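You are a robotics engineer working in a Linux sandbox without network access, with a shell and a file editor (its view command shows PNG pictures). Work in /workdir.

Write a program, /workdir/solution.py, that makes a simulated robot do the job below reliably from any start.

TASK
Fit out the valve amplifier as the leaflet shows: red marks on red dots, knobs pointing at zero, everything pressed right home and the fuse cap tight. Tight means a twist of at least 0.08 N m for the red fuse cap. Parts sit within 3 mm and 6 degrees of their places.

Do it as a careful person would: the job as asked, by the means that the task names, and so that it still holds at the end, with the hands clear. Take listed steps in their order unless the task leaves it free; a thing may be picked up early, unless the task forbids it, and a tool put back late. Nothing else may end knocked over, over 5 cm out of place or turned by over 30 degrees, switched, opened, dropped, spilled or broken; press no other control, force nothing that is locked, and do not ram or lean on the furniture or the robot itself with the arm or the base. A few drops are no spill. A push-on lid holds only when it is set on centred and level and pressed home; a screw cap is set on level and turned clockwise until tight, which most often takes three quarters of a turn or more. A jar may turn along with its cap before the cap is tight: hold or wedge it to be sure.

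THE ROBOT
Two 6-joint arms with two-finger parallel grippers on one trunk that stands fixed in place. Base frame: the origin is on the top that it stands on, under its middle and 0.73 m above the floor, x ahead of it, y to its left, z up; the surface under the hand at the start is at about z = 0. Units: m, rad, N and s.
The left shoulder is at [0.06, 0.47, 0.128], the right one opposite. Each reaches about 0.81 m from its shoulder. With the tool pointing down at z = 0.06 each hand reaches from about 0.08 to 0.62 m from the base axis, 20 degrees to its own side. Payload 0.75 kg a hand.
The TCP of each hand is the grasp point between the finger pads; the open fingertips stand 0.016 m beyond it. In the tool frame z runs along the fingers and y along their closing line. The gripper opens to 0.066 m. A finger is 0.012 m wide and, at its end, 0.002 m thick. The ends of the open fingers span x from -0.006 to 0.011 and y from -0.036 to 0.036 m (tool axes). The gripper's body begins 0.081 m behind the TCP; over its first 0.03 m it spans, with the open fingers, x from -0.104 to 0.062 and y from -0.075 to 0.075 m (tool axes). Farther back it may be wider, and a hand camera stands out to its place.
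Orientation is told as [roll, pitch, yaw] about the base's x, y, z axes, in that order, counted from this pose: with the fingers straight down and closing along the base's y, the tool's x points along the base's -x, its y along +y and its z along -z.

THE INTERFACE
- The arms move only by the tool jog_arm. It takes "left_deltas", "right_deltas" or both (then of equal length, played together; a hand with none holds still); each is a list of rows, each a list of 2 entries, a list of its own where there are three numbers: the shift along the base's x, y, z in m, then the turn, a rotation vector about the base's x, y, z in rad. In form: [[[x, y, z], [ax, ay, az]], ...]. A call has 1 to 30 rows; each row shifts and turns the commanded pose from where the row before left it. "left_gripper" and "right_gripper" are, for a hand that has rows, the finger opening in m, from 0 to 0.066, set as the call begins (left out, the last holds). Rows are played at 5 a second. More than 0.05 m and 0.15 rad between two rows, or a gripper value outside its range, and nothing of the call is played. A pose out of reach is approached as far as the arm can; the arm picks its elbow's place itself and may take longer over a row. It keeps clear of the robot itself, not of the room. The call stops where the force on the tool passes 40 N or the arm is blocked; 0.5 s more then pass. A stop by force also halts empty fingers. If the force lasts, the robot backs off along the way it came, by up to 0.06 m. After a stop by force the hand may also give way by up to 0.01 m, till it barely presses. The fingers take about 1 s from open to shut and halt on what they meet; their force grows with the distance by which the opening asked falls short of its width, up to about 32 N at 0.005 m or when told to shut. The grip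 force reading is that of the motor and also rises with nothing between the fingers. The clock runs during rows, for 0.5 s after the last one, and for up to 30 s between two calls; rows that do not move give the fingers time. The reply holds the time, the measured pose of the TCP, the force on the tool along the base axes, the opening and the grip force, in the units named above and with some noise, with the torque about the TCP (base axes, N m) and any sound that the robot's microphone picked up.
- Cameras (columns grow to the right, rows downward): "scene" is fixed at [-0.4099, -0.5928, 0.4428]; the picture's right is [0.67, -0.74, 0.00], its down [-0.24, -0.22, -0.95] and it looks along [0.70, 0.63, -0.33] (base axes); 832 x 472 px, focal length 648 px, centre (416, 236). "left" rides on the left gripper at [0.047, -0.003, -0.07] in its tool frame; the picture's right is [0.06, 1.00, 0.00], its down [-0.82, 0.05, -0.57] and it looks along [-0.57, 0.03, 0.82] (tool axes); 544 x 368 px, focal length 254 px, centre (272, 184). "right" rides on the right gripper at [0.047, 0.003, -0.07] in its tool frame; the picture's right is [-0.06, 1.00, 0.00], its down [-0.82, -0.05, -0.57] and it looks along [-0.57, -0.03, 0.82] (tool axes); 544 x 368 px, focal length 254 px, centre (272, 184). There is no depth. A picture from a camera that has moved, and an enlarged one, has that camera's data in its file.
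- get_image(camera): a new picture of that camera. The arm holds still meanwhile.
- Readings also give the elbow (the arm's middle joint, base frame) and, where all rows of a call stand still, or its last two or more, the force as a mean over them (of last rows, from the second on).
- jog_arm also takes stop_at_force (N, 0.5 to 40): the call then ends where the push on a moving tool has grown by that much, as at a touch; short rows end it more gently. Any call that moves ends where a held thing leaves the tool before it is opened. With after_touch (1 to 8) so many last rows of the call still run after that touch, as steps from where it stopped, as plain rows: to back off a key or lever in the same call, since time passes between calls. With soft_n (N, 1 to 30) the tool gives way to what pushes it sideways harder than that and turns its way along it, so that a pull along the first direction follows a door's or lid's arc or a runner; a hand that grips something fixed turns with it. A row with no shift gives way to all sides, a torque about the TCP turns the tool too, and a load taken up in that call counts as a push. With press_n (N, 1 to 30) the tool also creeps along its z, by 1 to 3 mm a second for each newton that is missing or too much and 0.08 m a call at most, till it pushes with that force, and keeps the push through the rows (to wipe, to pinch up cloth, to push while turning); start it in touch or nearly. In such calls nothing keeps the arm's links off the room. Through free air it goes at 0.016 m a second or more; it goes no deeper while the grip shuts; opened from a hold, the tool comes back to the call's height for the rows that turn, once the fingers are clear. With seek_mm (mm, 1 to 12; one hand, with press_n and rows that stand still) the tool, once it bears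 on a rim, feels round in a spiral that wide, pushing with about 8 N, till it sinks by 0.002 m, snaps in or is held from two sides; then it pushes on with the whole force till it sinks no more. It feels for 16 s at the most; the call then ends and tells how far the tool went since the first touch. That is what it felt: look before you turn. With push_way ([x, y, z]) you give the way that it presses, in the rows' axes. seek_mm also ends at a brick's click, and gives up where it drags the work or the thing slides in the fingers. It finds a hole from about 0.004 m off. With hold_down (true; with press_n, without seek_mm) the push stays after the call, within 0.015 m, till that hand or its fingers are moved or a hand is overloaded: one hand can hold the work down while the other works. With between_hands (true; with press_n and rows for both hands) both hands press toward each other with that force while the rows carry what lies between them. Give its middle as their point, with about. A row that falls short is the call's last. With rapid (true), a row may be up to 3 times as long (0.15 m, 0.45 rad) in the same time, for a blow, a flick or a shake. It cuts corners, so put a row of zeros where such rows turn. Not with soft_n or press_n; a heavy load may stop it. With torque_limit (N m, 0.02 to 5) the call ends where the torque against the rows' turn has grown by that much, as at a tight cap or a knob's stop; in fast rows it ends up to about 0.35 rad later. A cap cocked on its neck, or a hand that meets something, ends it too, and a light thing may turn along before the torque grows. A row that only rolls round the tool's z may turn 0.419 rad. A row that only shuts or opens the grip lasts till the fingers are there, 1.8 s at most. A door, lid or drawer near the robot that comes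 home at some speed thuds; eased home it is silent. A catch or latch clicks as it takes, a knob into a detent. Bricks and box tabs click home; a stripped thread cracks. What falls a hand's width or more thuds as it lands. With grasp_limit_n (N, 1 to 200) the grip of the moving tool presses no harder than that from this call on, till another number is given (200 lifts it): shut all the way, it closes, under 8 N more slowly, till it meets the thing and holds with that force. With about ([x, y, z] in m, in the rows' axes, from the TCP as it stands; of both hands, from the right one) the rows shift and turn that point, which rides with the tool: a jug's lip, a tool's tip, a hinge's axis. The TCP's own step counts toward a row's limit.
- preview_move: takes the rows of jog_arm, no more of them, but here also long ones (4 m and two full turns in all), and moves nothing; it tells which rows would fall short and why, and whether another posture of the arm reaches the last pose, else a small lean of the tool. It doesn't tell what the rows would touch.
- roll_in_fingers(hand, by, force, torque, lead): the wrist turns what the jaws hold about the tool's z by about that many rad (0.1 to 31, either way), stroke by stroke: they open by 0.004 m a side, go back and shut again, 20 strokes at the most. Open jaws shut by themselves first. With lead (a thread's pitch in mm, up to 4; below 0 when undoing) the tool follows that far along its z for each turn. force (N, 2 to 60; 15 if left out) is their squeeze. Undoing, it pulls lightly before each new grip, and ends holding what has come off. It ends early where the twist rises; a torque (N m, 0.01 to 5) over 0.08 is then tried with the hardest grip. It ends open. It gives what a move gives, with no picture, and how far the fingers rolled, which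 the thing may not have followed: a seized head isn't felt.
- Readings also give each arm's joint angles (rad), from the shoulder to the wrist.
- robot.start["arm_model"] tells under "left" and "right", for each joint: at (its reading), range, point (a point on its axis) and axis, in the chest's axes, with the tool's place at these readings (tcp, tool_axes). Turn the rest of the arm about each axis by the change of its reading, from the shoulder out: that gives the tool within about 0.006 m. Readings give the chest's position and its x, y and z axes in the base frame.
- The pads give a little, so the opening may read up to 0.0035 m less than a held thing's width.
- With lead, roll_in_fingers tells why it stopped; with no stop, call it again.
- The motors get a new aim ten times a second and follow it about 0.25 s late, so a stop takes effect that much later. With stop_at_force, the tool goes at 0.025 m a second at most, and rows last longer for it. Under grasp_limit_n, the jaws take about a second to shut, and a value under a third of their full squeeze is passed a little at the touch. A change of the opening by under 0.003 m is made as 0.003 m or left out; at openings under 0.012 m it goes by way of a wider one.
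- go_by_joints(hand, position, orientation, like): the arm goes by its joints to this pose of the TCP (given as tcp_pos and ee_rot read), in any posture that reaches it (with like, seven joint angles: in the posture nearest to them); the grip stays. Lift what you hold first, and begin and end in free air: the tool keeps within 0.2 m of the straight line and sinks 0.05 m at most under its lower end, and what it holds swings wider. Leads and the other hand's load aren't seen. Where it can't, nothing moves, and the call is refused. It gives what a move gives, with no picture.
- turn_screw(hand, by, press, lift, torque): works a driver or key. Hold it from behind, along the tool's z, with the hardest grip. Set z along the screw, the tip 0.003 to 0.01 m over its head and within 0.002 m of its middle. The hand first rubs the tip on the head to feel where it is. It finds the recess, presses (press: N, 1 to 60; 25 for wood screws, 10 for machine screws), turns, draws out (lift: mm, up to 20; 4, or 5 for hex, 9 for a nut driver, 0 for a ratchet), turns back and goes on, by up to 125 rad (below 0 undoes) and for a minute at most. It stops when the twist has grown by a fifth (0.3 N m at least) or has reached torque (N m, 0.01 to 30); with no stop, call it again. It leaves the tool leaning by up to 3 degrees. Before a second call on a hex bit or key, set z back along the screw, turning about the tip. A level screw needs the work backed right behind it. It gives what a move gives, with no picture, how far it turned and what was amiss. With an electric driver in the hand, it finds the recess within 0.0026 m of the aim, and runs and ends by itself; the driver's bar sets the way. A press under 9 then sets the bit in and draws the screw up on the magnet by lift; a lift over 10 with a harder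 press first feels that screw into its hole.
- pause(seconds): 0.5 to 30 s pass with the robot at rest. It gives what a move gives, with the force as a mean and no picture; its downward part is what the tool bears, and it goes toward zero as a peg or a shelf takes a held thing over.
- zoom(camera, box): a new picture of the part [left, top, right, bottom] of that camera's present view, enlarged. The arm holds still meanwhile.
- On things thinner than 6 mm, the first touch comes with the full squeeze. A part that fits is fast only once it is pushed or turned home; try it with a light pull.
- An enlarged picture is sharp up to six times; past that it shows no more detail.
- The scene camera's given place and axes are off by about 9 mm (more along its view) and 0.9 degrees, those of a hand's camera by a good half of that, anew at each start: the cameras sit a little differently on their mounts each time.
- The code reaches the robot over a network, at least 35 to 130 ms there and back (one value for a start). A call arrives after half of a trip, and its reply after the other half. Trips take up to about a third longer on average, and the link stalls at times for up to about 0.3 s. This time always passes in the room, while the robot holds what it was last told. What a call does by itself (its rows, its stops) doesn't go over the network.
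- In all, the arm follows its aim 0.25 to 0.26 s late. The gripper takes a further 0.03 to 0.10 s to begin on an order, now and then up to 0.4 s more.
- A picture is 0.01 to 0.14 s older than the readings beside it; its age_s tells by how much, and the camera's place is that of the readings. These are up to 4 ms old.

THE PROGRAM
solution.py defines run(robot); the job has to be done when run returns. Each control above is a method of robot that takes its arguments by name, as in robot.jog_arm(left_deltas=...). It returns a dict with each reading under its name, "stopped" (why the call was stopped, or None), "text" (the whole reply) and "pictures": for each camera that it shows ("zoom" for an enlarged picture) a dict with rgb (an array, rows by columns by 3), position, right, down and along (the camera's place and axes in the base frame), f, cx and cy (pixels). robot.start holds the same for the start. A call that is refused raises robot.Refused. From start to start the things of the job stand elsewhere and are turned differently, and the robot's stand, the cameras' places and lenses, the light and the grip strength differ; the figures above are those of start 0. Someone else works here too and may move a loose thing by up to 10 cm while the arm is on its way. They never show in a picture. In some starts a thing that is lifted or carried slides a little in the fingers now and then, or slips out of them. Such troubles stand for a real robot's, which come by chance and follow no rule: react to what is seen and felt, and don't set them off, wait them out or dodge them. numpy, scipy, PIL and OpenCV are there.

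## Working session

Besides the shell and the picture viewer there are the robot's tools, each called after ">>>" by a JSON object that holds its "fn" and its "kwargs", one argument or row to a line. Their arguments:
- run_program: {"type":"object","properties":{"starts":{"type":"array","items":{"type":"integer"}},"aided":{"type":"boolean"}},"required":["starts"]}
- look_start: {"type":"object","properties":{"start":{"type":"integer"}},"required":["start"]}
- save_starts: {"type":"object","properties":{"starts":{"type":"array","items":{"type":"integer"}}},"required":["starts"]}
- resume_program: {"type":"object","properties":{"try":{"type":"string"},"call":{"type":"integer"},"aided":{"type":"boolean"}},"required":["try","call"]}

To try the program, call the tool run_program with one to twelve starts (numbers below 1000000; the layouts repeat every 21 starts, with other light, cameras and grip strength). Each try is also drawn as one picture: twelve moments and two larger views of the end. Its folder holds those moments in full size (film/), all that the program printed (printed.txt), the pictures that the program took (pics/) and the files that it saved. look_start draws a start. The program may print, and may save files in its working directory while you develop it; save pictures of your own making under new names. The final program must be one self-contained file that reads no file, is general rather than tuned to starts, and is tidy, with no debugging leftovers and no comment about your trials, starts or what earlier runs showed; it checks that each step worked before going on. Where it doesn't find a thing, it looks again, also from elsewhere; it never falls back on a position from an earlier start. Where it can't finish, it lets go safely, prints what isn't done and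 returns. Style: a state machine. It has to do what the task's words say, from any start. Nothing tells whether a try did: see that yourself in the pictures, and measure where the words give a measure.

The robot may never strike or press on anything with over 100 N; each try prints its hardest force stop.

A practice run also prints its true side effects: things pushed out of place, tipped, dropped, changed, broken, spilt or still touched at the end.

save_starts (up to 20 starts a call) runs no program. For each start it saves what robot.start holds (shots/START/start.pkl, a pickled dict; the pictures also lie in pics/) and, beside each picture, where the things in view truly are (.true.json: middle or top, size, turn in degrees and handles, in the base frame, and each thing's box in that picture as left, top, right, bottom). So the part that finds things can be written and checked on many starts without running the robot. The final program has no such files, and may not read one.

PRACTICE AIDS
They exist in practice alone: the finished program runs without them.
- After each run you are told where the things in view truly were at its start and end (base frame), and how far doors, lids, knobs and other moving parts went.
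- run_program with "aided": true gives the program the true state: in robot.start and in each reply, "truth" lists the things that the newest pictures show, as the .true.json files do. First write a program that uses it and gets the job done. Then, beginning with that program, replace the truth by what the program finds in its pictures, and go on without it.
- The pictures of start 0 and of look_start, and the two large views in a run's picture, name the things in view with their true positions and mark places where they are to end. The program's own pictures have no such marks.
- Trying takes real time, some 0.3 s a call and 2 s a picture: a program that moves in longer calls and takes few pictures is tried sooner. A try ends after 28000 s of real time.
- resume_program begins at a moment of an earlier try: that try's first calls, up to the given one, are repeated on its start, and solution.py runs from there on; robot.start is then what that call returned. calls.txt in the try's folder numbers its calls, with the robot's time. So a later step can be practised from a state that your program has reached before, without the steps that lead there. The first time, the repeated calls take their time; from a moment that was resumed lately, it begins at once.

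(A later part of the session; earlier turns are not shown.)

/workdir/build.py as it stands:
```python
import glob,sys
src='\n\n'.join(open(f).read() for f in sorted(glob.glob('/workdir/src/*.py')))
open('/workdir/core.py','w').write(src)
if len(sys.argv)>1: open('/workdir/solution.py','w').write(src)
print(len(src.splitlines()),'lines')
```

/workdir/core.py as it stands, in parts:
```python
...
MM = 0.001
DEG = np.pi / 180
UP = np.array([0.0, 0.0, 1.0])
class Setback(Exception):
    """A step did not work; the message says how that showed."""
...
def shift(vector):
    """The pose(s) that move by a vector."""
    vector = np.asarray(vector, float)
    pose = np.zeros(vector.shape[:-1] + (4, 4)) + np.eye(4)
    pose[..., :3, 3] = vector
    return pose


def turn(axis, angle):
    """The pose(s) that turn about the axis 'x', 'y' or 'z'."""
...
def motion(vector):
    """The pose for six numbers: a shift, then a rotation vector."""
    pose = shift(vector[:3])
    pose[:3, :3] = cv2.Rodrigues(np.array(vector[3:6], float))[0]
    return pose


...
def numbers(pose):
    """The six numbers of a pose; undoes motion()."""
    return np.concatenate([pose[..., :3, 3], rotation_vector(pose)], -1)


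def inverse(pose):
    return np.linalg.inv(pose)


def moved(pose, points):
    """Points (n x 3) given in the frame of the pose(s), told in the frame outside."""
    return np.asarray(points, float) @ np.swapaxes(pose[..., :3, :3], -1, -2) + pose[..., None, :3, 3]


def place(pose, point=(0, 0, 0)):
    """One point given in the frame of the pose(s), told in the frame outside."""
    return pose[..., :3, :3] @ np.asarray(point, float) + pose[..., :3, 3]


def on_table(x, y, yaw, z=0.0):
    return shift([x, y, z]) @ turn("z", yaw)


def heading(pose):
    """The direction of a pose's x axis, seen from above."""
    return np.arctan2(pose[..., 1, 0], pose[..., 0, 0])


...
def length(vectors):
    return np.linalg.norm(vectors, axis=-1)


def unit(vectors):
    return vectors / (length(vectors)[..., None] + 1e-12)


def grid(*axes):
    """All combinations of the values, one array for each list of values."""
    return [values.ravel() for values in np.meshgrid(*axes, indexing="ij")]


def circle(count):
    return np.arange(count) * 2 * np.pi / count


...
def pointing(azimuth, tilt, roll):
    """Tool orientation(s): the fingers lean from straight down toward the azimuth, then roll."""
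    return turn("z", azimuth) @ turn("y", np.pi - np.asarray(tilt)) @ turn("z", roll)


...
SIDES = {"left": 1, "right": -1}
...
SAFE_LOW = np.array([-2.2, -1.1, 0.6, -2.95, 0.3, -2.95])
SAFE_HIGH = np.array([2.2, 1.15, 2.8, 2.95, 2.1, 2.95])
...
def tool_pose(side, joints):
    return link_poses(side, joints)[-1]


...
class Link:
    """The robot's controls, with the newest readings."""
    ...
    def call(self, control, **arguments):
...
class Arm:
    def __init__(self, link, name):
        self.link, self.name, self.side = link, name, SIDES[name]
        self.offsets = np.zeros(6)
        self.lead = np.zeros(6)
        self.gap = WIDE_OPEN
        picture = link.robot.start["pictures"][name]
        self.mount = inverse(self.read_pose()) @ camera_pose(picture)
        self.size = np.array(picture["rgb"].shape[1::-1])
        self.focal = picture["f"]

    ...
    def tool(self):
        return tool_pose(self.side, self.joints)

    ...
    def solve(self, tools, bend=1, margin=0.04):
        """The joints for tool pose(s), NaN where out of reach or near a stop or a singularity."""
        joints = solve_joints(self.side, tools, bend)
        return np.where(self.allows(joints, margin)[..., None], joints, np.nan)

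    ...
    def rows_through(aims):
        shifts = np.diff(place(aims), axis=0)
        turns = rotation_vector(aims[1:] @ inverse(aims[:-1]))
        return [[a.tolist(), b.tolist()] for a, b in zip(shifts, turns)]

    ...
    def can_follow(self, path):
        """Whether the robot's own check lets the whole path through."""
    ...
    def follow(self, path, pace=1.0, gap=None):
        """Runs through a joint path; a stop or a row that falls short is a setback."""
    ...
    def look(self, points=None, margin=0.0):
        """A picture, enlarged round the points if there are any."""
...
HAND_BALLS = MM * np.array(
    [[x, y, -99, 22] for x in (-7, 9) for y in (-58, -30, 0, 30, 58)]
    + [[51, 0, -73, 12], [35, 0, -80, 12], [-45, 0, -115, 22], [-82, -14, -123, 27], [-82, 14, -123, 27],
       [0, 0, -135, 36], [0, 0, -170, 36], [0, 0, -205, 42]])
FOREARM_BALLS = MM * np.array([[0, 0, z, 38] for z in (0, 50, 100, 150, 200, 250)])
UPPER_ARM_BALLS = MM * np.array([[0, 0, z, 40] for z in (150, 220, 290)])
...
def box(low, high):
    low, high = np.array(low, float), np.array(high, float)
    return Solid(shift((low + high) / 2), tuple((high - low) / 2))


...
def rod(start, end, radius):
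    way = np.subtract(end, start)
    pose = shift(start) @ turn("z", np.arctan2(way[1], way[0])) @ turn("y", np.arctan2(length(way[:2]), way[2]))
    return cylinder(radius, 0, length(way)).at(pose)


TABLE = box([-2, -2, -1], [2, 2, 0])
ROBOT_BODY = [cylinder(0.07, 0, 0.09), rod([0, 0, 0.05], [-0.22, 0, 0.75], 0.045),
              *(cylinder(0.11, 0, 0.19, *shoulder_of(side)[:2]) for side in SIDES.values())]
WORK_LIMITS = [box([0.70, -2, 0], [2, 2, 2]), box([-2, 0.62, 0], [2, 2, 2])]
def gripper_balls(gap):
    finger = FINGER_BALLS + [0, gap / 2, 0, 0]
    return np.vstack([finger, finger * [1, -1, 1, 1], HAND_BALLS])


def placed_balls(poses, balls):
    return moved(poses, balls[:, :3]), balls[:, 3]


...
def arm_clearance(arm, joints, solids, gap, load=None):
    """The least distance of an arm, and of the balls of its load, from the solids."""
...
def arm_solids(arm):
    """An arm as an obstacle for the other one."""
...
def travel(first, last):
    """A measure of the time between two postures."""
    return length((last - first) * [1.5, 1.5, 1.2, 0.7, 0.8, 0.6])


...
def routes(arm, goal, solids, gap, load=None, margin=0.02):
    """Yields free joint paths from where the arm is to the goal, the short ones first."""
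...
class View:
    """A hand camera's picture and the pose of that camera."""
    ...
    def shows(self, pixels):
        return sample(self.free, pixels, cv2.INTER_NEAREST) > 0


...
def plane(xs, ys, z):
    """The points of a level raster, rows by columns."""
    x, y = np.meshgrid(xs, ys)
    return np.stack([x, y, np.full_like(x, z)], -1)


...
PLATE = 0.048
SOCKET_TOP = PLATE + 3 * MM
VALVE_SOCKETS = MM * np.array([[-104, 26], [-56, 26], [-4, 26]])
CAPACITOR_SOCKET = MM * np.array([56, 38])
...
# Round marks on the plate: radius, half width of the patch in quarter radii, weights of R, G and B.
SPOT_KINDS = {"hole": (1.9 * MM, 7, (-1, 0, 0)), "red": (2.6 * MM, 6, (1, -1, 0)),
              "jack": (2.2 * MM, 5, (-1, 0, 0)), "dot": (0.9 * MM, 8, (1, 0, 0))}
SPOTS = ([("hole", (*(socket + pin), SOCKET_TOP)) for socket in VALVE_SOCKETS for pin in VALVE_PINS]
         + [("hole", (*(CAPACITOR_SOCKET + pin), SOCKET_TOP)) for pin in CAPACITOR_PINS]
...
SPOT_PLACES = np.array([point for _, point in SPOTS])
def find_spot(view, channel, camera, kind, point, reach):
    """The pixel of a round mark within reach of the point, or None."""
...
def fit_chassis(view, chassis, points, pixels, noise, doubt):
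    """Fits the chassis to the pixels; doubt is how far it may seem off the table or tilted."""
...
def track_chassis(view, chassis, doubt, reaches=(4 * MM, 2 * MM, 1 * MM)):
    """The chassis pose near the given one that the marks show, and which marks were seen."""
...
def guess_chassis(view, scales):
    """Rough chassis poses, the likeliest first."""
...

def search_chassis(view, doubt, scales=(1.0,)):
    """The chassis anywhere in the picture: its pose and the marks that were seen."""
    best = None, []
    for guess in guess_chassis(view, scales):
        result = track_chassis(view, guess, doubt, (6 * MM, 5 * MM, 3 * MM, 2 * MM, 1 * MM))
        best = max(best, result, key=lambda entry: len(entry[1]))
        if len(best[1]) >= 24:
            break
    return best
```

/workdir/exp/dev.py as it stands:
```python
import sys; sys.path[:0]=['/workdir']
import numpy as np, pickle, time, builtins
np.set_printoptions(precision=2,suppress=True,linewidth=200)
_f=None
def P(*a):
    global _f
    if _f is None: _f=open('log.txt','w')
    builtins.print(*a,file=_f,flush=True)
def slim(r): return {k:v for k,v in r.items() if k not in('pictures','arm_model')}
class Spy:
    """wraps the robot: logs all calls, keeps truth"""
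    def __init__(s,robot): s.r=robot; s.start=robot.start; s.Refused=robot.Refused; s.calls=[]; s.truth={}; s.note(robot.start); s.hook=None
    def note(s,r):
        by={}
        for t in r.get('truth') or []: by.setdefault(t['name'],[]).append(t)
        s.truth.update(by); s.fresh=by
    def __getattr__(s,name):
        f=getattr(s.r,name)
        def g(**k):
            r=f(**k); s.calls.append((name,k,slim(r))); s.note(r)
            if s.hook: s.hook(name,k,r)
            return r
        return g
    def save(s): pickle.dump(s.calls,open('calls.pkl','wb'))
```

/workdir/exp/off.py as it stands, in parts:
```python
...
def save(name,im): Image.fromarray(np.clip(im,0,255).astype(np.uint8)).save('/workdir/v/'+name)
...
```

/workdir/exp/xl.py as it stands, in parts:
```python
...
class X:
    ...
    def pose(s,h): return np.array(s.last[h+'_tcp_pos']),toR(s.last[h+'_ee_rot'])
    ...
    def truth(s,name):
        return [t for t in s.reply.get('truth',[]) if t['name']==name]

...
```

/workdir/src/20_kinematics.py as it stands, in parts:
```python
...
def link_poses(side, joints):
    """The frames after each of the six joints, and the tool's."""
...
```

View /workdir/v/a.png

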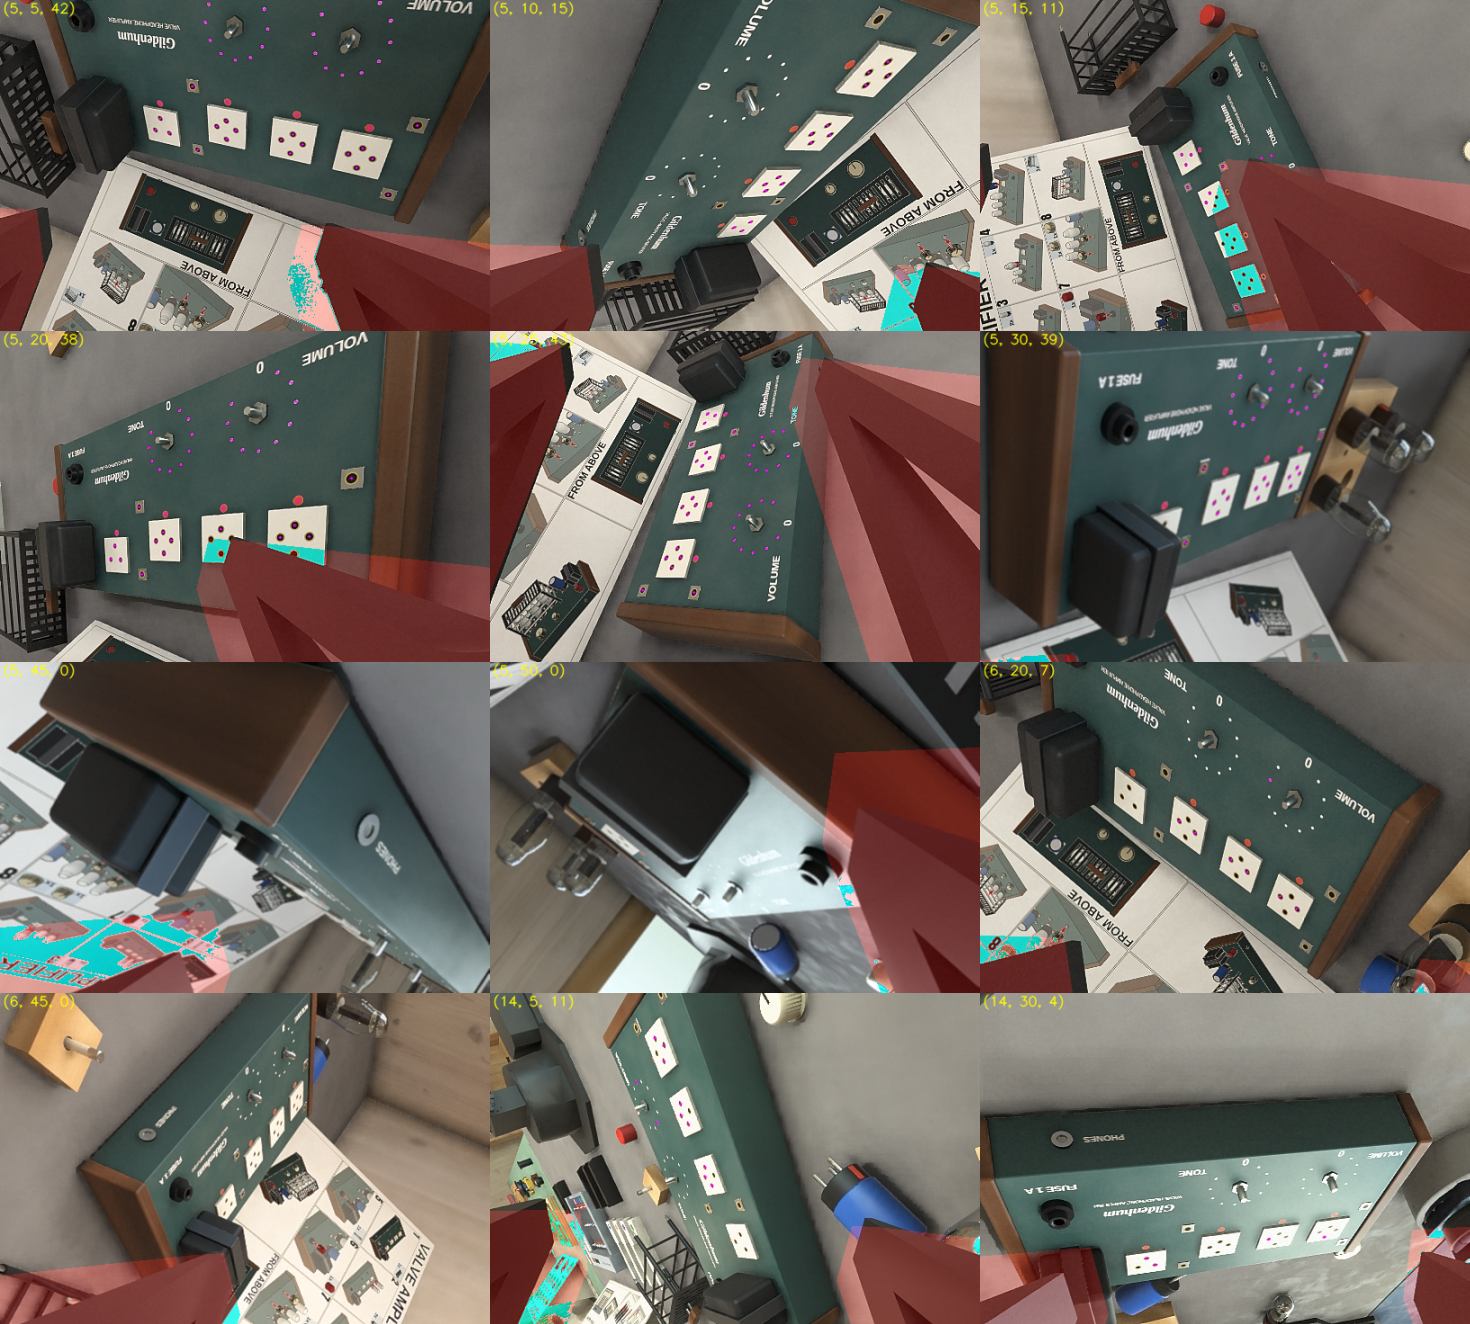

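```bash
cd /workdir
python3 - <<'EOF'
s=open('src/52_chassis.py').read()
s=s.replace('''SPOT_KINDS = {"hole": (1.9 * MM, 7, (-1, 0, 0)), "red": (2.6 * MM, 6, (1, -1, 0)),
              "jack": (2.2 * MM, 5, (-1, 0, 0)), "dot": (0.9 * MM, 8, (1, 0, 0))}''','''SPOT_KINDS = {"hole": (1.9 * MM, 7, (-1, 0, 0)), "red": (2.6 * MM, 6, (1, -1, 0)),
              "jack": (2.2 * MM, 5, (-1, 0, 0)), "dot": (0.9 * MM, 8, (1, 0, 0)),
              "socket": (17 * MM, 6, (1, 0, 0))}''')
s=s.replace('''def search_chassis(view, doubt, scales=(1.0,)):
    """The chassis anywhere in the picture: its pose and the marks that were seen."""
    best = None, []
    for guess in guess_chassis(view, scales):
        result = track_chassis(view, guess, doubt, (6 * MM, 5 * MM, 3 * MM, 2 * MM, 1 * MM))
''','''def onto_sockets(view, chassis, doubt):
    """Draws a rough pose onto the white sockets, as far as they are still bare."""
    red = cv2.GaussianBlur(view.rgb[..., 0], (0, 0), 3 * MM * view.focal / length(place(view.pose) - place(chassis)))
    points = np.array([[x, y, SOCKET_TOP] for x, y in (*VALVE_SOCKETS, CAPACITOR_SOCKET)])
    found = [(point, find_spot(view, red, inverse(chassis) @ view.pose, "socket", point, 14 * MM)) for point in points]
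    found = [(point, pixel) for point, pixel in found if pixel is not None]
    if len(found) < 3:
        return chassis
    return fit_chassis(view, chassis, *map(np.array, zip(*found)), 1.5, np.array(doubt))[0]


def search_chassis(view, doubt, scales=(1.0,)):
    """The chassis anywhere in the picture: its pose and the marks that were seen."""
    best = None, []
    for guess in guess_chassis(view, scales):
        result = track_chassis(view, onto_sockets(view, guess, doubt), doubt, (5 * MM, 5 * MM, 3 * MM, 2 * MM, MM))
''')
open('src/52_chassis.py','w').write(s)
EOF
cat > src/60_looking.py <<'EOF'
# ------------------------------------------------------------------------------------------------
# Where to look from, and finding out how the arms and cameras truly sit
# ------------------------------------------------------------------------------------------------

# Things are looked at this far above the picture's middle, where the fingers are not in the way.
SIGHT_LINE = turn("x", 23 * DEG)
UNCALIBRATED, CALIBRATED = (0.03, 0.08), (1.5 * MM, 0.005)


def vantages(arm, target, distances, tilts, azimuths=circle(12), rolls=circle(12)):
    """Postures in reach that look at the target, with the distance, tilt and azimuth of each."""
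    distance, tilt, azimuth, roll = grid(distances, tilts, azimuths, rolls)
    cameras = (shift(target) @ pointing(azimuth, tilt, roll) @ shift(-distance[:, None] * UP)
               @ inverse(SIGHT_LINE))
    joints = arm.solve(cameras @ inverse(arm.mount), margin=0.1)
    good = np.all((joints > SAFE_LOW + arm.offsets) & (joints < SAFE_HIGH + arm.offsets), -1)
    return joints[good], distance[good], tilt[good], azimuth[good]


def in_sight(arm, joints, points):
    """For each posture, which points show in the picture beside the open fingers."""
    local = moved(inverse(tool_pose(arm.side, joints) @ arm.mount), points)
    across, down = np.moveaxis(local[..., :2] / np.maximum(local[..., 2:], 1e-3), -1, 0)
    inside = (np.abs(across) < 0.98) & (np.abs(down) < 0.67)
    return inside & ((down < -0.24) | (np.abs(across - 0.04) < 0.26 + 0.3 * np.maximum(down, 0)))


def calibrate(arms, sightings, chassis):
    """Fits the joints' offsets and the cameras' mounts to sightings of the chassis.

    A sighting is a view and the camera's pose in the chassis frame. The chassis lies flat on the
    table and stays put from one sighting to the next, but for a jump when someone moves it.
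    Returns how far each sighting disagrees, in mm.
    """
    mounts = [arm.given_mount for arm in arms]
    owners = np.array([arms.index(view.arm) for view, _ in sightings])
    motors = np.array([view.motors for view, _ in sightings])
    seen = inverse(np.array([camera for _, camera in sightings])) @ shift(UP * PLATE)
    level = shift(UP * PLATE)
    weights = np.array([1, 1, 1, 0.25, 0.25, 0.25]) / MM
    spread = np.tile([0.05, 0.02, 0.02, 0.06, 0.04, 0.06, 0.004, 0.004, 0.008, 0.012, 0.012, 0.012], len(arms))

    def plates(x):
        poses = np.empty_like(seen)
        for index, (arm, own) in enumerate(zip(arms, x.reshape(-1, 12))):
            mine = owners == index
            poses[mine] = tool_pose(arm.side, motors[mine] + own[:6]) @ mounts[index] @ motion(own[6:]) @ seen[mine]
        return inverse(chassis @ level) @ poses

    def misses(x, scale):
        errors = numbers(plates(x)) * weights
        groups = [errors[:, 2:5]] + [(errors[step:] - errors[:-step])[:, [0, 1, 5]] / 2 for step in (1, 2, 3)]
        softened = [group / (1 + (group ** 2).sum(1, keepdims=True) / scale ** 2) ** 0.45 for group in groups]
        return np.concatenate([group.ravel() / 0.4 for group in softened] + [x / spread])

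    x = np.zeros(12 * len(arms))
    for scale in (30, 8, 3, 1.5):
        x = least_squares(misses, x, x_scale=spread, args=(scale,), method="lm").x
    for arm, mount, own in zip(arms, mounts, x.reshape(-1, 12)):
        arm.offsets, arm.mount = own[:6], mount @ motion(own[6:])
    return length((numbers(plates(x)) * weights)[:, 2:5])


def flattened(pose):
    return on_table(pose[0, 3], pose[1, 3], heading(pose))
EOF
sed -i 's/^        self.mount = inverse(self.read_pose()) @ camera_pose(picture)/        self.mount = self.given_mount = inverse(self.read_pose()) @ camera_pose(picture)/' src/30_arm.py
cat > src/70_cell.py <<'EOF'
# ------------------------------------------------------------------------------------------------
# The work cell: both arms and what is known about the things round them
# ------------------------------------------------------------------------------------------------

class Cell:
    def __init__(self, robot):
        self.link = Link(robot)
        self.arms = [Arm(self.link, name) for name in SIDES]
        self.chassis = None
        self.unknown = [box([-0.1, -0.7, 0], [0.8, 0.7, 0.15]), box([0.52, -0.25, 0], [0.8, 0.36, 0.27])]

    def other(self, arm):
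        return self.arms[1 - self.arms.index(arm)]

    def solids(self, arm):
        return [TABLE, *ROBOT_BODY, *WORK_LIMITS, *self.unknown, *arm_solids(self.other(arm))]

    def go(self, arm, goal, gap=None, load=None, pace=1.0):
        """Takes the arm through free space to the goal joints."""
        width = arm.gap if gap is None else max(gap, arm.gap)
        for path in itertools.islice(routes(arm, goal, self.solids(arm), width, load), 4):
            if arm.can_follow(path):
                return arm.follow(path, pace, gap)
        raise Setback(f"no free way for the {arm.name} arm")

    def go_to_best(self, arm, postures, costs, margin=0.025, load=None):
        """Goes to the cheapest free posture that there is a way to; returns its index."""
        order = np.argsort(costs)
        failures = 0
        for batch in np.array_split(order, len(order) // 60 + 1):
            room = arm_clearance(arm, postures[batch], self.solids(arm), arm.gap, load)
            for index in batch[room > margin]:
                try:
                    self.go(arm, postures[index], load=load)
                    return index
                except Setback:
                    failures += 1
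                    if failures == 5:
                        raise
        raise Setback(f"no free posture for the {arm.name} arm")

    def park(self, arm):
        rest = np.array([0.15 * -arm.side, -0.6, 1.85, 0, 1.7, 0]) + arm.offsets
        if np.abs(arm.joints - rest)[:3].max() > 0.1:
            self.go(arm, rest)

    def discover_chassis(self, arm):
        """Looks over the middle of the table, from one place after another, till the chassis shows."""
        for x, y in ((0.34, 0.0), (0.42, 0.05), (0.25, 0.0), (0.34, 0.15), (0.34, -0.15)):
            joints, _, tilt, _ = vantages(arm, [x, y, PLATE], [0.36], DEG * np.array([10, 20, 30]))
            area = plane(x + np.linspace(-0.15, 0.15, 5), y + np.linspace(-0.2, 0.2, 5), PLATE).reshape(-1, 3)
            self.go_to_best(arm, joints, 0.1 * travel(arm.joints, joints) + tilt - 3 * in_sight(arm, joints, area).mean(1))
            chassis, seen = search_chassis(arm.look(), UNCALIBRATED, (0.92, 1.0, 1.08))
            if len(seen) >= 12:
                return flattened(chassis)
        raise Setback("the chassis is nowhere to be seen")

    def sight_chassis(self, arm, wanted=9):
        """Sightings of the chassis from postures as unlike each other as can be."""
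        chassis = self.chassis if self.chassis is not None else self.discover_chassis(arm)
        joints, _, tilt, _ = vantages(arm, place(chassis, [-0.035, 0, PLATE]), [0.25, 0.31, 0.38],
                                      DEG * np.array([8, 20, 32, 42]), circle(16), circle(16))
        shown = in_sight(arm, joints, moved(chassis, SPOT_PLACES)).mean(1)
        sightings, visited = [], [arm.joints]
        for _ in range(2 * wanted):
            novelty = np.min([length((joints - other) * [3, 2, 2, 2, 2, 0.5]) for other in visited], 0)
            costs = 0.15 * travel(arm.joints, joints) - novelty + 6 * np.maximum(0.85 - shown, 0)
            visited.append(joints[self.go_to_best(arm, joints, costs)])
            view = arm.look(moved(chassis, SPOT_PLACES), 0.045)
            found, seen = search_chassis(view, UNCALIBRATED, (0.92, 1.0, 1.08))
            if len(seen) >= 20:
                sightings.append((view, inverse(found) @ view.pose))
                chassis = self.chassis = flattened(found)
            if len(sightings) == wanted:
                return sightings
        raise Setback(f"the {arm.name} camera saw the chassis too seldom")

    def calibrate(self):
        sightings = []
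        for arm in self.arms:
            self.park(self.other(arm))
            sightings += self.sight_chassis(arm)
        errors = calibrate(self.arms, sightings, self.chassis)
        view, camera = sightings[-1]
        self.chassis = flattened(tool_pose(view.arm.side, view.motors + view.arm.offsets) @ view.arm.mount @ inverse(camera))
        return sightings, errors

    def survey(self, arm):
        """Views that together cover the arm's half of the table."""
        cells = plane(np.arange(0.0, 0.58, 0.03), arm.side * np.arange(-0.06, 0.5, 0.03), 0.02).reshape(-1, 3)
        cells = cells[np.min([solid.distance(cells) for solid in ROBOT_BODY], 0) > 0]
        joints = np.vstack([vantages(arm, [x, arm.side * y, 0], [0.36], DEG * np.array([5, 18, 30]), circle(6))[0]
                            for x in (0.08, 0.2, 0.32, 0.44, 0.52) for y in (0.05, 0.2, 0.35)])
        sight = place(tool_pose(arm.side, joints) @ arm.mount)[:, None] - cells
        covers = in_sight(arm, joints, cells) & (unit(sight)[..., 2] > np.cos(42 * DEG))
        need, views = np.ones(len(cells)), []
        while (need == 1).mean() > 0.02 and len(views) < 8:
            index = self.go_to_best(arm, joints, 3 * travel(arm.joints, joints) - covers @ need)
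            views.append(arm.look())
            need[covers[index]] *= 0.15
        return views
EOF
python3 build.py
cat >> exp/dev.py <<'EOF'
def pack(v,**k):
    return dict(rgb=v.rgb.astype(np.uint8),focal=v.focal,centre=v.centre,size=v.size,name=v.arm.name,motors=v.motors,opening=v.opening,tool=v.tool,pose=v.pose,free=v.free,**k)
EOF
cat >> exp/off.py <<'EOF'
class _A:
    def __init__(s,n): s.name=n; s.side=SIDES[n]
def unpack(d):
    v=View.__new__(View); v.__dict__.update(d); v.rgb=d['rgb'].astype(np.float32); v.arm=_A(d['name']); return v
def load(path): return [unpack(d) for d in pickle.load(open(path,'rb'))]
EOF
cat > solution.py <<'EOF'
import sys; sys.path[:0]=['/workdir','/workdir/exp']
from core import *
from dev import *
def run(robot):
    robot=Spy(robot); c=Cell(robot); out=[]; t0=time.process_time()
    S,err=c.calibrate(); P('err',err,'cpu',time.process_time()-t0,'t',c.link.readings['t'])
    for a in c.arms: P(a.name,a.offsets*1000,numbers(inverse(a.given_mount)@a.mount)*1000)
    for v,cam in S:
        v.tool=tool_pose(v.arm.side,v.motors+v.arm.offsets); v.pose=v.tool@v.arm.mount
        P(v.arm.name,v.motors,numbers(v.pose@inverse(cam))*1000); out.append(pack(v,tag='cal',cam=cam))
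    P(robot.truth['amplifier chassis'])
    for a in c.arms[::-1]:
        c.park(c.other(a)); allt=[]
        robot.hook=lambda n,k,r: allt.append(r['truth']) if n=='get_image' else None
        V=c.survey(a); robot.hook=None; P('survey',len(V),'t',c.link.readings['t'],time.process_time()-t0)
        out+=[pack(v,tag='survey',truth=t) for v,t in zip(V,allt)]
        things={}
        for t in sum(allt,[]): things[t['name'],round(t['centre'][0],2),round(t['centre'][1],2)]=t
        for t in things.values():
            if not any(w in t['name'] for w in('valve','fuse','knob','capac')) or t['centre'][1]*a.side<0: continue
            r=max(t['size'])/2
            for tilt in(5,40,55):
                J,_,tl,az=vantages(a,t['centre'],[0.27 if tilt<50 else 0.33],DEG*np.array([tilt,tilt-10]))
                try: c.go_to_best(a,J,0.2*travel(a.joints,J)-3*tl+(0 if tilt<50 else np.cos(az-last)),margin=0.01)
                except Setback as e: P(t['name'],e); continue
                d=t['centre']-place(a.tool@a.mount); last=np.arctan2(d[1],d[0])
                v=a.look([t['centre']],r+0.012); out.append(pack(v,tag=t['name'],thing=t,truth=sum(robot.fresh.values(),[])))
    P('t',c.link.readings['t'],time.process_time()-t0)
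    pickle.dump(out,open('views.pkl','wb')); pickle.dump([(a.offsets,a.mount) for a in c.arms],open('cal.pkl','wb')); robot.save()
EOF
```

```text
915 lines
```

>>> {"fn": "run_program", "kwargs": {
  "starts": [2,3],
  "aided": true
}}

```text
start 2: the program crashed; ended at 56 s after 57 calls; force stops 0; side effects: none; picture: runs/012_start2/film.png
truly, at the start (base frame, m): amplifier chassis middle [0.345, 0.003, 0.048], turned -91.0 degrees; small valve middle [0.396, 0.388, 0.015], turned 37.0 degrees; small valve middle [0.1, 0.224, 0.015], turned -143.0 degrees; large valve middle [0.401, 0.251, 0.018], turned -30.0 degrees; blue can capacitor middle [0.126, 0.342, 0.017], turned -9.0 degrees; red fuse cap middle [0.259, -0.341, 0.011], turned 141.0 degrees; large cream knob middle [0.097, 0.093, 0.01], turned 88.0 degrees; small cream knob middle [0.161, 0.131, 0.01], turned -153.0 degrees; valve guard middle [0.369, -0.283, 0.072], turned -92.0 degrees; beech fuse block middle [0.18, -0.12, 0.008], turned -95.0 degrees; beech valve block middle [0.305, 0.27, 0.011], turned -90.0 degrees; leaflet middle [0.569, 0.119, 0.133], turned -87.0 degrees; green dotted key middle [0.365, -0.398, 0.009], turned -89.0 degrees; purple dotted key middle [0.365, -0.452, 0.009], turned -90.0 degrees; black key middle [0.22, -0.445, 0.015], turned -89.0 degrees
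truly, at the end (base frame, m): amplifier chassis middle [0.345, 0.003, 0.048], turned -91.0 degrees; ceramic fuse middle [0.18, -0.12, 0.021], turned -95.0 degrees; small valve middle [0.396, 0.388, 0.015], turned 37.0 degrees; small valve middle [0.1, 0.224, 0.015], turned -143.0 degrees; large valve middle [0.401, 0.251, 0.018], turned -30.0 degrees; blue can capacitor middle [0.126, 0.342, 0.017], turned -9.0 degrees; red fuse cap middle [0.259, -0.341, 0.011], turned 141.0 degrees; large cream knob middle [0.097, 0.093, 0.01], turned 88.0 degrees; small cream knob middle [0.161, 0.131, 0.01], turned -153.0 degrees; valve guard middle [0.369, -0.283, 0.072], turned -92.0 degrees; black key middle [0.22, -0.445, 0.015], turned -89.0 degrees; black key middle [0.22, -0.5, 0.015], turned -92.0 degrees; leaflet middle [0.569, 0.119, 0.133], turned -87.0 degrees; purple dotted key middle [0.365, -0.452, 0.009], turned -90.0 degrees; green dotted key middle [0.365, -0.398, 0.009], turned -89.0 degrees; black key middle [0.22, -0.555, 0.015], turned -86.0 degrees
Traceback (most recent call last):
  File "solution.py", line 6, in run
    S,err=c.calibrate(); P('err',err,'cpu',time.process_time()-t0,'t',c.link.readings['t'])
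          ~~~~~~~~~~~^^
  File "/workdir/core.py", line 896, in calibrate
    sightings += self.sight_chassis(arm)
                 ~~~~~~~~~~~~~~~~~~^^^^^
  File "/workdir/core.py", line 882, in sight_chassis
    visited.append(joints[self.go_to_best(arm, joints, costs)])
                          ~~~~~~~~~~~~~~~^^^^^^^^^^^^^^^^^^^^
  File "/workdir/core.py", line 848, in go_to_best
    self.go(arm, postures[index], load=load)
    ~~~~~~~^^^^^^^^^^^^^^^^^^^^^^^^^^^^^^^^^
  File "/workdir/core.py", line 838, in go
    raise Setback(f"no free way for the {arm.name} arm")
core.Setback: no free way for the left arm

start 3: the program crashed; ended at 67 s after 61 calls; force stops 0; side effects: none; picture: runs/012_start3/film.png
truly, at the start (base frame, m): amplifier chassis middle [0.361, 0.006, 0.048], turned -85.0 degrees; small valve middle [0.163, 0.281, 0.015], turned -21.0 degrees; small valve middle [0.219, 0.139, 0.015], turned 9.0 degrees; large valve middle [0.338, 0.237, 0.059], turned -105.0 degrees; blue can capacitor middle [0.433, 0.294, 0.017], turned 26.0 degrees; red fuse cap middle [0.199, -0.287, 0.011], turned 103.0 degrees; large cream knob middle [0.037, 0.081, 0.01], turned 114.0 degrees; small cream knob middle [0.2, 0.023, 0.01], turned 140.0 degrees; valve guard middle [0.34, -0.283, 0.032], turned -70.0 degrees; beech valve block middle [0.305, 0.27, 0.011], turned -90.0 degrees; beech fuse block middle [0.179, -0.133, 0.008], turned -87.0 degrees; leaflet middle [0.582, 0.029, 0.133], turned -91.0 degrees; green dotted key middle [0.365, -0.398, 0.009], turned -89.0 degrees
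truly, at the end (base frame, m): amplifier chassis middle [0.361, 0.006, 0.048], turned -85.0 degrees; ceramic fuse middle [0.179, -0.133, 0.021], turned -87.0 degrees; small valve middle [0.163, 0.281, 0.015], turned -21.0 degrees; small valve middle [0.219, 0.139, 0.015], turned 9.0 degrees; large valve middle [0.338, 0.237, 0.059], turned -105.0 degrees; blue can capacitor middle [0.433, 0.294, 0.017], turned 26.0 degrees; red fuse cap middle [0.199, -0.287, 0.011], turned 103.0 degrees; large cream knob middle [0.037, 0.081, 0.01], turned 114.0 degrees; small cream knob middle [0.2, 0.023, 0.01], turned 140.0 degrees; valve guard middle [0.34, -0.283, 0.032], turned -70.0 degrees; beech valve block middle [0.305, 0.27, 0.011], turned -90.0 degrees; black key middle [0.22, -0.445, 0.015], turned -89.0 degrees; black key middle [0.22, -0.5, 0.015], turned -92.0 degrees; purple dotted key middle [0.365, -0.452, 0.009], turned -90.0 degrees; black key middle [0.22, -0.555, 0.015], turned -86.0 degrees; green dotted key middle [0.365, -0.398, 0.009], turned -89.0 degrees
Traceback (most recent call last):
  File "solution.py", line 6, in run
    S,err=c.calibrate(); P('err',err,'cpu',time.process_time()-t0,'t',c.link.readings['t'])
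          ~~~~~~~~~~~^^
  File "/workdir/core.py", line 896, in calibrate
    sightings += self.sight_chassis(arm)
                 ~~~~~~~~~~~~~~~~~~^^^^^
  File "/workdir/core.py", line 882, in sight_chassis
    visited.append(joints[self.go_to_best(arm, joints, costs)])
                          ~~~~~~~~~~~~~~~^^^^^^^^^^^^^^^^^^^^
  File "/workdir/core.py", line 848, in go_to_best
    self.go(arm, postures[index], load=load)
    ~~~~~~~^^^^^^^^^^^^^^^^^^^^^^^^^^^^^^^^^
  File "/workdir/core.py", line 838, in go
    raise Setback(f"no free way for the {arm.name} arm")
core.Setback: no free way for the left arm
```

```bash
cd /workdir; for s in 2 3; do cut -c1-200 runs/012_start$s/log.txt | tr -s ' '; done
```

```text
cut: runs/012_start2/log.txt: No such file or directory
cut: runs/012_start3/log.txt: No such file or directory
```

```bash
cd /workdir
cat >> exp/dev.py <<'EOF'
def guarded(f):
    import traceback
    def run(robot):
        robot=Spy(robot)
        try: f(robot)
        except Exception: P(traceback.format_exc()); builtins.print('EXC',traceback.format_exc().splitlines()[-1])
        finally: robot.save()
    return run
EOF
cp solution.py exp/collect.py
cat > solution.py <<'EOF'
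import sys; sys.path[:0]=['/workdir','/workdir/exp']
from core import *
from dev import *
import re
def e_of(T): return Rotation.from_matrix((T@turn('y',np.pi))[:3,:3]).as_euler('xyz').tolist()
@guarded
def run(robot):
    c=Cell(robot); rng=np.random.default_rng(int(robot.start['left_tcp_pos'][0]*1e4)); D=[]
    for a in c.arms: c.park(a)
    def probe(a,u0,mode,n):
        T=tool_pose(a.side,u0); c.link.call('go_by_joints',hand=a.name,position=place(T).tolist(),orientation=e_of(T),like=[float(v) for v in (-a.side*u0[0],u0[1],0,u0[2],-a.side*u0[3],u0[4],-a.side*u0[5])])
        o=c.other(a); k=0
        while k<n:
            if mode=='pole': p=[rng.uniform(-0.05,0.15),a.side*rng.uniform(-0.05,0.15),rng.uniform(0.01,0.4)]
            if mode=='own': p=[rng.uniform(0.0,0.25),a.side*rng.uniform(0.25,0.5),rng.uniform(0.01,0.3)]
            if mode=='any': p=[rng.uniform(0.1,0.55),a.side*rng.uniform(-0.2,0.45),rng.uniform(0.0,0.45)]
            if mode=='other': p=place(o.tool)+rng.normal(size=3)*0.03
            u=a.solve(shift(p)@pointing(rng.uniform(-3.14,3.14),rng.uniform(0,1.7 if mode in('any','other') else 0.9),rng.uniform(-3.14,3.14)))
            if np.isnan(u[0]): continue
            U=np.linspace(u0,u,31); k+=1
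            try: r=robot.preview_move(**{a.name+'_deltas':a.rows_through(tool_pose(a.side,U))})
            except robot.Refused as e: P(e); continue
            m=re.search(r'\(row (\d+): ([^;]*);',r['text'])
            D.append(dict(side=a.side,mode=mode,U=U,row=int(m[1]) if m else None,why=m[2] if m else r['text'],text=r['text'],other=o.joints,ogap=o.gap,gap=a.gap))
    for a in c.arms:
        probe(a,a.solve(shift([0.27,a.side*0.15,0.25])@pointing(0,0,a.side*0.8)),'pole',50)
        probe(a,a.solve(shift([0.3,a.side*0.25,0.25])@pointing(0,0,a.side*0.5)),'own',30)
        probe(a,a.solve(shift([0.3,a.side*0.25,0.25])@pointing(0,0,a.side*0.5)),'any',60)
        c.park(a)
    l,r=c.arms
    c.go(l,l.solve(shift([0.33,0.03,0.3])@pointing(-1.2,0.9,0)))
    probe(r,r.solve(shift([0.33,-0.2,0.3])@pointing(1.0,0.3,0)),'other',80)
    pickle.dump(D,open('D.pkl','wb'))
EOF
```

```text
(no output)
```

>>> {"fn": "run_program", "kwargs": {
  "starts": [2],
  "aided": true
}}

```text
start 2: the program ran to its end; ended at 48 s after 377 calls; force stops 0; side effects: none; picture: runs/013_start2/film.png
truly, at the start (base frame, m): amplifier chassis middle [0.345, 0.003, 0.048], turned -91.0 degrees; small valve middle [0.396, 0.388, 0.015], turned 37.0 degrees; small valve middle [0.1, 0.224, 0.015], turned -143.0 degrees; large valve middle [0.401, 0.251, 0.018], turned -30.0 degrees; blue can capacitor middle [0.126, 0.342, 0.017], turned -9.0 degrees; red fuse cap middle [0.259, -0.341, 0.011], turned 141.0 degrees; large cream knob middle [0.097, 0.093, 0.01], turned 88.0 degrees; small cream knob middle [0.161, 0.131, 0.01], turned -153.0 degrees; valve guard middle [0.369, -0.283, 0.072], turned -92.0 degrees; beech fuse block middle [0.18, -0.12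, 0.008], turned -95.0 degrees; beech valve block middle [0.305, 0.27, 0.011], turned -90.0 degrees; leaflet middle [0.569, 0.119, 0.133], turned -87.0 degrees; green dotted key middle [0.365, -0.398, 0.009], turned -89.0 degrees; purple dotted key middle [0.365, -0.452, 0.009], turned -90.0 degrees; black key middle [0.22, -0.445, 0.015], turned -89.0 degrees
truly, at the end (base frame, m): amplifier chassis middle [0.345, 0.003, 0.048], turned -91.0 degrees; small valve middle [0.396, 0.388, 0.015], turned 37.0 degrees; small valve middle [0.1, 0.224, 0.015], turned -143.0 degrees; large valve middle [0.401, 0.251, 0.018], turned -30.0 degrees; blue can capacitor middle [0.126, 0.342, 0.017], turned -9.0 degrees; red fuse cap middle [0.259, -0.341, 0.011], turned 141.0 degrees; large cream knob middle [0.097, 0.093, 0.01], turned 88.0 degrees; small cream knob middle [0.161, 0.131, 0.01], turned -153.0 degrees; valve guard middle [0.369, -0.283, 0.072], turned -92.0 degrees; leaflet middle [0.569, 0.119, 0.133], turned -87.0 degrees; beech fuse block middle [0.18, -0.12, 0.008], turned -95.0 degrees; green dotted key middle [0.365, -0.398, 0.009], turned -89.0 degrees; purple dotted key middle [0.365, -0.452, 0.009], turned -90.0 degrees; beech valve block middle [0.305, 0.27, 0.011], turned -90.0 degrees; black key middle [0.22, -0.445, 0.015], turned -89.0 degrees; orange dotted key middle [0.365, -0.506, 0.009], turned -91.0 degrees
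```

```bash
cd /workdir/exp; cat ../runs/013_start2/log.txt | tail; cat > t2.py <<'EOF'
from off import *
import collections
D=pickle.load(open('/workdir/runs/013_start2/D.pkl','rb'))
print(collections.Counter((d['mode'],d['why'][:70]) for d in D))
class A: pass
def parts(d,u):
    fr=link_poses(d['side'],u); o=A(); o.side=-d['side']; o.joints=d['other']; o.gap=d['ogap']
    G={'fing':placed_balls(fr[6],gripper_balls(0.066)[:28]),'hand':placed_balls(fr[6],HAND_BALLS),'fore':placed_balls(fr[2],FOREARM_BALLS),'up':placed_balls(fr[1],UPPER_ARM_BALLS)}
    S={'foot':[ROBOT_BODY[0]],'pole':[ROBOT_BODY[1]],'base':[ROBOT_BODY[2 if d['side']==1 else 3]],'other':arm_solids(o),'upper':[rod(place(fr[1]),place(fr[2]),0.04)],'forearm':[rod(place(fr[2]),place(fr[2],[0,0,0.22]),0.03)]}
    out={}
    for g,(c,r) in G.items():
        for s,so in S.items():
            if g in('fore','up') and s in('upper','forearm') or (g=='up' and s=='base'): continue
            out[g,s]=min((x.distance(c)-r).min() for x in so)
    return out
res=collections.defaultdict(list); okmin=collections.defaultdict(list)
for d in D:
    if d['row']:
        p=parts(d,d['U'][d['row']]); k=min(p,key=lambda k:p[k]+(0.04 if k[1]=='forearm' else 0)); res[k,d['why'][-20:]].append(int(p[k]*1000))
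        if p[k]>0.04: print(d['mode'],d['row'],d['U'][d['row']],k,int(p[k]*1000),d['text'].split('(')[1][:110])
    last=(d['row'] or 31)-1
    for k,v in parts(d,d['U'][last]).items(): okmin[k].append(int(v*1000))
for k,v in res.items(): print(k,sorted(v))
for k,v in okmin.items(): print('ok',k,sorted(v)[:6])
EOF
python3 t2.py | cut -c1-330
```

```text
Counter({('any', 'every row is in reach'): 97, ('pole', "the arm would meet the robot's body"): 87, ('other', 'every row is in reach'): 64, ('own', 'every row is in reach'): 31, ('own', "the arm would meet the robot's body"): 29, ('any', "the arm would meet the robot's body"): 23, ('pole', 'every row is in reach'): 13, ('other',
pole 17 [-1.35  0.48  1.17 -0.17  1.84 -1.59] ('fing', 'foot') 64 row 17: the arm would meet the robot's body; short by 0.009 m and 0.052 rad; no clear posture reaches the last
pole 28 [-1.35  0.18  1.55 -0.43  1.78 -0.93] ('fing', 'pole') 67 row 28: the arm would meet the robot's body; short by 0.008 m and 0.017 rad; no clear posture reaches the last
pole 15 [-1.35  0.39  1.29 -0.08  1.51  0.96] ('fing', 'foot') 69 row 15: the arm would meet the robot's body; short by 0.007 m and 0.052 rad; no clear posture reaches the last
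pole 16 [-1.36  0.25  1.52 -0.05  1.34  0.72] ('fing', 'foot') 67 row 16: the arm would meet the robot's body; short by 0.009 m and 0.052 rad; no clear posture reaches the last
pole 25 [-1.35  0.2   1.44 -0.31  1.45  1.08] ('fing', 'pole') 75 row 25: the arm would meet the robot's body; short by 0.004 m and 0.035 rad; no clear posture reaches the last
pole 22 [-1.35  0.33  1.43 -0.5   1.35  1.95] ('fing', 'pole') 47 row 22: the arm would meet the robot's body; short by 0.004 m and 0.035 rad; no clear posture reaches the last
pole 26 [-1.35  0.49  1.23 -0.1   1.39 -1.02] ('fing', 'foot') 74 row 26: the arm would meet the robot's body; short by 0.006 m and 0.017 rad; no clear posture reaches the last
pole 22 [-1.35  0.07  1.38 -0.61  1.45  0.2 ] ('fing', 'pole') 41 row 22: the arm would meet the robot's body; short by 0.006 m and 0.017 rad; no clear posture reaches the last
own 22 [-1.38 -0.01  2.16 -0.    1.61 -0.91] ('fing', 'base') 46 row 22: the arm would meet the robot's body; short by 0.011 m and 0.035 rad; no clear posture reaches the last
own 17 [-1.36 -0.71  2.11  0.14  1.6   1.52] ('fing', 'base') 50 row 17: the arm would meet the robot's body; short by 0.006 m and 0.087 rad; no clear posture reaches the last
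own 22 [-1.36 -0.06  2.35  0.42  1.17  0.28] ('fing', 'base') 67 row 22: the arm would meet the robot's body; short by 0.008 m and 0.052 rad; no clear posture reaches the last
own 21 [-1.37 -0.17  1.96  0.01  1.78  1.82] ('fing', 'base') 67 row 21: the arm would meet the robot's body; short by 0.009 m and 0.122 rad; no clear posture reaches the last
own 16 [-1.35 -0.56  2.07 -0.    1.66  1.22] ('fing', 'base') 47 row 16: the arm would meet the robot's body; short by 0.004 m and 0.035 rad; no clear posture reaches the last
any 17 [-1.37  0.35  1.68  0.49  1.59  0.88] ('hand', 'foot') 54 row 17: the arm would meet the robot's body; short by 0.009 m and 0.087 rad; no clear posture reaches the last
any 30 [-1.35  0.08  2.24 -0.15  0.66  1.58] ('hand', 'foot') 59 row 30: the arm would meet the robot's body; short by 0.007 m and 0.052 rad; no clear posture reaches the last
any 28 [-1.36  0.77  1.36  1.18  1.22 -0.71] ('hand', 'foot') 65 row 28: the arm would meet the robot's body; short by 0.017 m and 0.052 rad; no clear posture reaches the last
any 26 [-1.38 -0.    1.95  0.38  2.03 -2.14] ('fing', 'base') 57 row 26: the arm would meet the robot's body; short by 0.004 m and 0.07 rad; no clear posture reaches the last 
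pole 17 [1.37 0.43 1.22 0.09 1.6  0.09] ('fing', 'foot') 60 row 17: the arm would meet the robot's body; short by 0.014 m and 0.035 rad; no clear posture reaches the last
pole 19 [1.35 0.2  1.39 0.41 1.37 1.59] ('fing', 'pole') 65 row 19: the arm would meet the robot's body; short by 0.009 m and 0.052 rad; no clear posture reaches the last
pole 22 [ 1.36  0.44  1.16  0.03  1.55 -0.32] ('fing', 'foot') 76 row 22: the arm would meet the robot's body; short by 0.01 m and 0.035 rad; no clear posture reaches the last 
own 14 [ 1.36 -0.41  2.15 -0.26  1.58 -0.49] ('fing', 'base') 53 row 14: the arm would meet the robot's body; short by 0.004 m and 0.035 rad; no clear posture reaches the last
(('hand', 'forearm'), "eet the robot's body") [2, 7, 8, 11, 16, 21, 26, 28, 29, 32, 32, 33, 33, 33, 33, 34, 34, 34, 34, 35, 35, 35, 35, 35, 35, 36, 36, 36, 36, 36, 36, 37, 37, 37, 37, 37, 37, 37, 37, 37, 37, 37, 37, 37, 37, 37, 37, 37, 37, 37, 37, 37, 37, 37, 37, 37, 37, 37, 37, 37, 37, 37, 38, 38, 38, 38, 38, 38, 38, 38, 38, 38
(('fing', 'foot'), "eet the robot's body") [4, 19, 29, 33, 60, 64, 67, 69, 74, 76]
(('fing', 'pole'), "eet the robot's body") [18, 28, 41, 47, 65, 67, 75]
(('hand', 'foot'), "eet the robot's body") [6, 54, 59, 65]
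(('fing', 'base'), "eet the robot's body") [-65, -56, -49, -49, -40, -37, -15, -10, -5, 0, 0, 1, 11, 16, 46, 47, 50, 53, 57, 67, 67]
(('hand', 'base'), "eet the robot's body") [-30, -19, -13, 0, 2]
(('fore', 'base'), "eet the robot's body") [38]
(('hand', 'other'), "eet the robot's body") [-21, -21, -16, -16, -16]
(('fing', 'other'), "eet the robot's body") [-29, -29, -19, -18, -12, -3, 6, 24]
(('hand', 'other'), 'd meet the other arm') [-35, -32]
(('fing', 'other'), 'd meet the other arm') [-16]
ok ('fing', 'foot') [7, 14, 27, 28, 37, 38]
ok ('fing', 'pole') [22, 37, 38, 48, 49, 50]
ok ('fing', 'base') [-59, -48, -40, -36, -35, -31]
ok ('fing', 'other') [-32, -26, -26, -23, -23, -22]
ok ('fing', 'upper') [13, 25, 28, 32, 38, 39]
ok ('fing', 'forearm') [39, 47, 47, 48, 48, 49]
ok ('hand', 'foot') [14, 44, 62, 63, 72, 73]
ok ('hand', 'pole') [27, 48, 58, 60, 64, 65]
ok ('hand', 'base') [-23, -13, -11, -11, -9, -6]
ok ('hand', 'other') [-46, -38, -36, -27, -26, -26]
ok ('hand', 'upper') [27, 31, 40, 41, 44, 50]
ok ('hand', 'forearm') [-23, -14, -7, -5, -3, 0]
ok ('fore', 'foot') [94, 117, 121, 125, 141, 159]
ok ('fore', 'pole') [115, 125, 128, 145, 147, 151]
ok ('fore', 'base') [25, 33, 37, 38, 43, 48]
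ok ('fore', 'other') [39, 49, 59, 60, 60, 65]
ok ('up', 'foot') [259, 270, 288, 294, 295, 297]
ok ('up', 'pole') [188, 251, 253, 255, 256, 264]
ok ('up', 'other') [268, 275, 283, 288, 296, 312]cat: ../runs/013_start2/log.txt: No such file or directory
```

```bash
cd /workdir/exp; python3 - <<'EOF'
s=open('t2.py').read()
s=s.replace("    if d['row']:\n","    if d['row'] and d['U'][d['row']][0]*-d['side']<1.345:\n").replace("p[k]+(0.04 if k[1]=='forearm' else 0)","p[k]+(0.06 if k[1]=='forearm' else 0)").replace("if p[k]>0.04:","if p[k]>0.015:")
s+='''
print(sorted(round(float(d['U'][(d['row'] or 31)-1][0]*-d['side']),3) for d in D)[-8:])
print(sorted(round(float(d['U'][d['row']][0]*-d['side']),3) for d in D if d['row'] and 1.3<d['U'][d['row']][0]*-d['side']<1.35))
'''
open('t2.py','w').write(s)
EOF
python3 t2.py | grep -v '^ok\|Counter' | cut -c1-250
python3 - <<'EOF'
import pickle,numpy as np
C=pickle.load(open('/workdir/runs/013_start2/calls.pkl','rb'))
print([c[2]['text'] for c in C if c[0]=='preview_move' and 'other arm' in c[2]['text']][0])
EOF
```

```text
(('fing', 'base'), "eet the robot's body") [-65, -56, -49, -49, -40, -15, -10, -5, 0, 0]
(('hand', 'base'), "eet the robot's body") [-30, -19, -13, 0]
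(('hand', 'other'), 'd meet the other arm') [-35, -32]
(('fing', 'other'), 'd meet the other arm') [-16]
[1.346, 1.347, 1.347, 1.348, 1.348, 1.349, 1.35, 1.357]
[1.346, 1.346, 1.346, 1.346, 1.346, 1.347, 1.347, 1.347, 1.347, 1.347, 1.348, 1.349, 1.35, 1.35, 1.35, 1.35]
right hand would fall short: row 21, 22, 23, 24, 25, 26, 27, 28, 29, 30 (row 21: the arm would meet the other arm; short by 0.005 m and 0.017 rad; no clear posture reaches the last pose from here; it does with the tool turned by [0.209, 0.105, 0.471] rad about the base axes)
```

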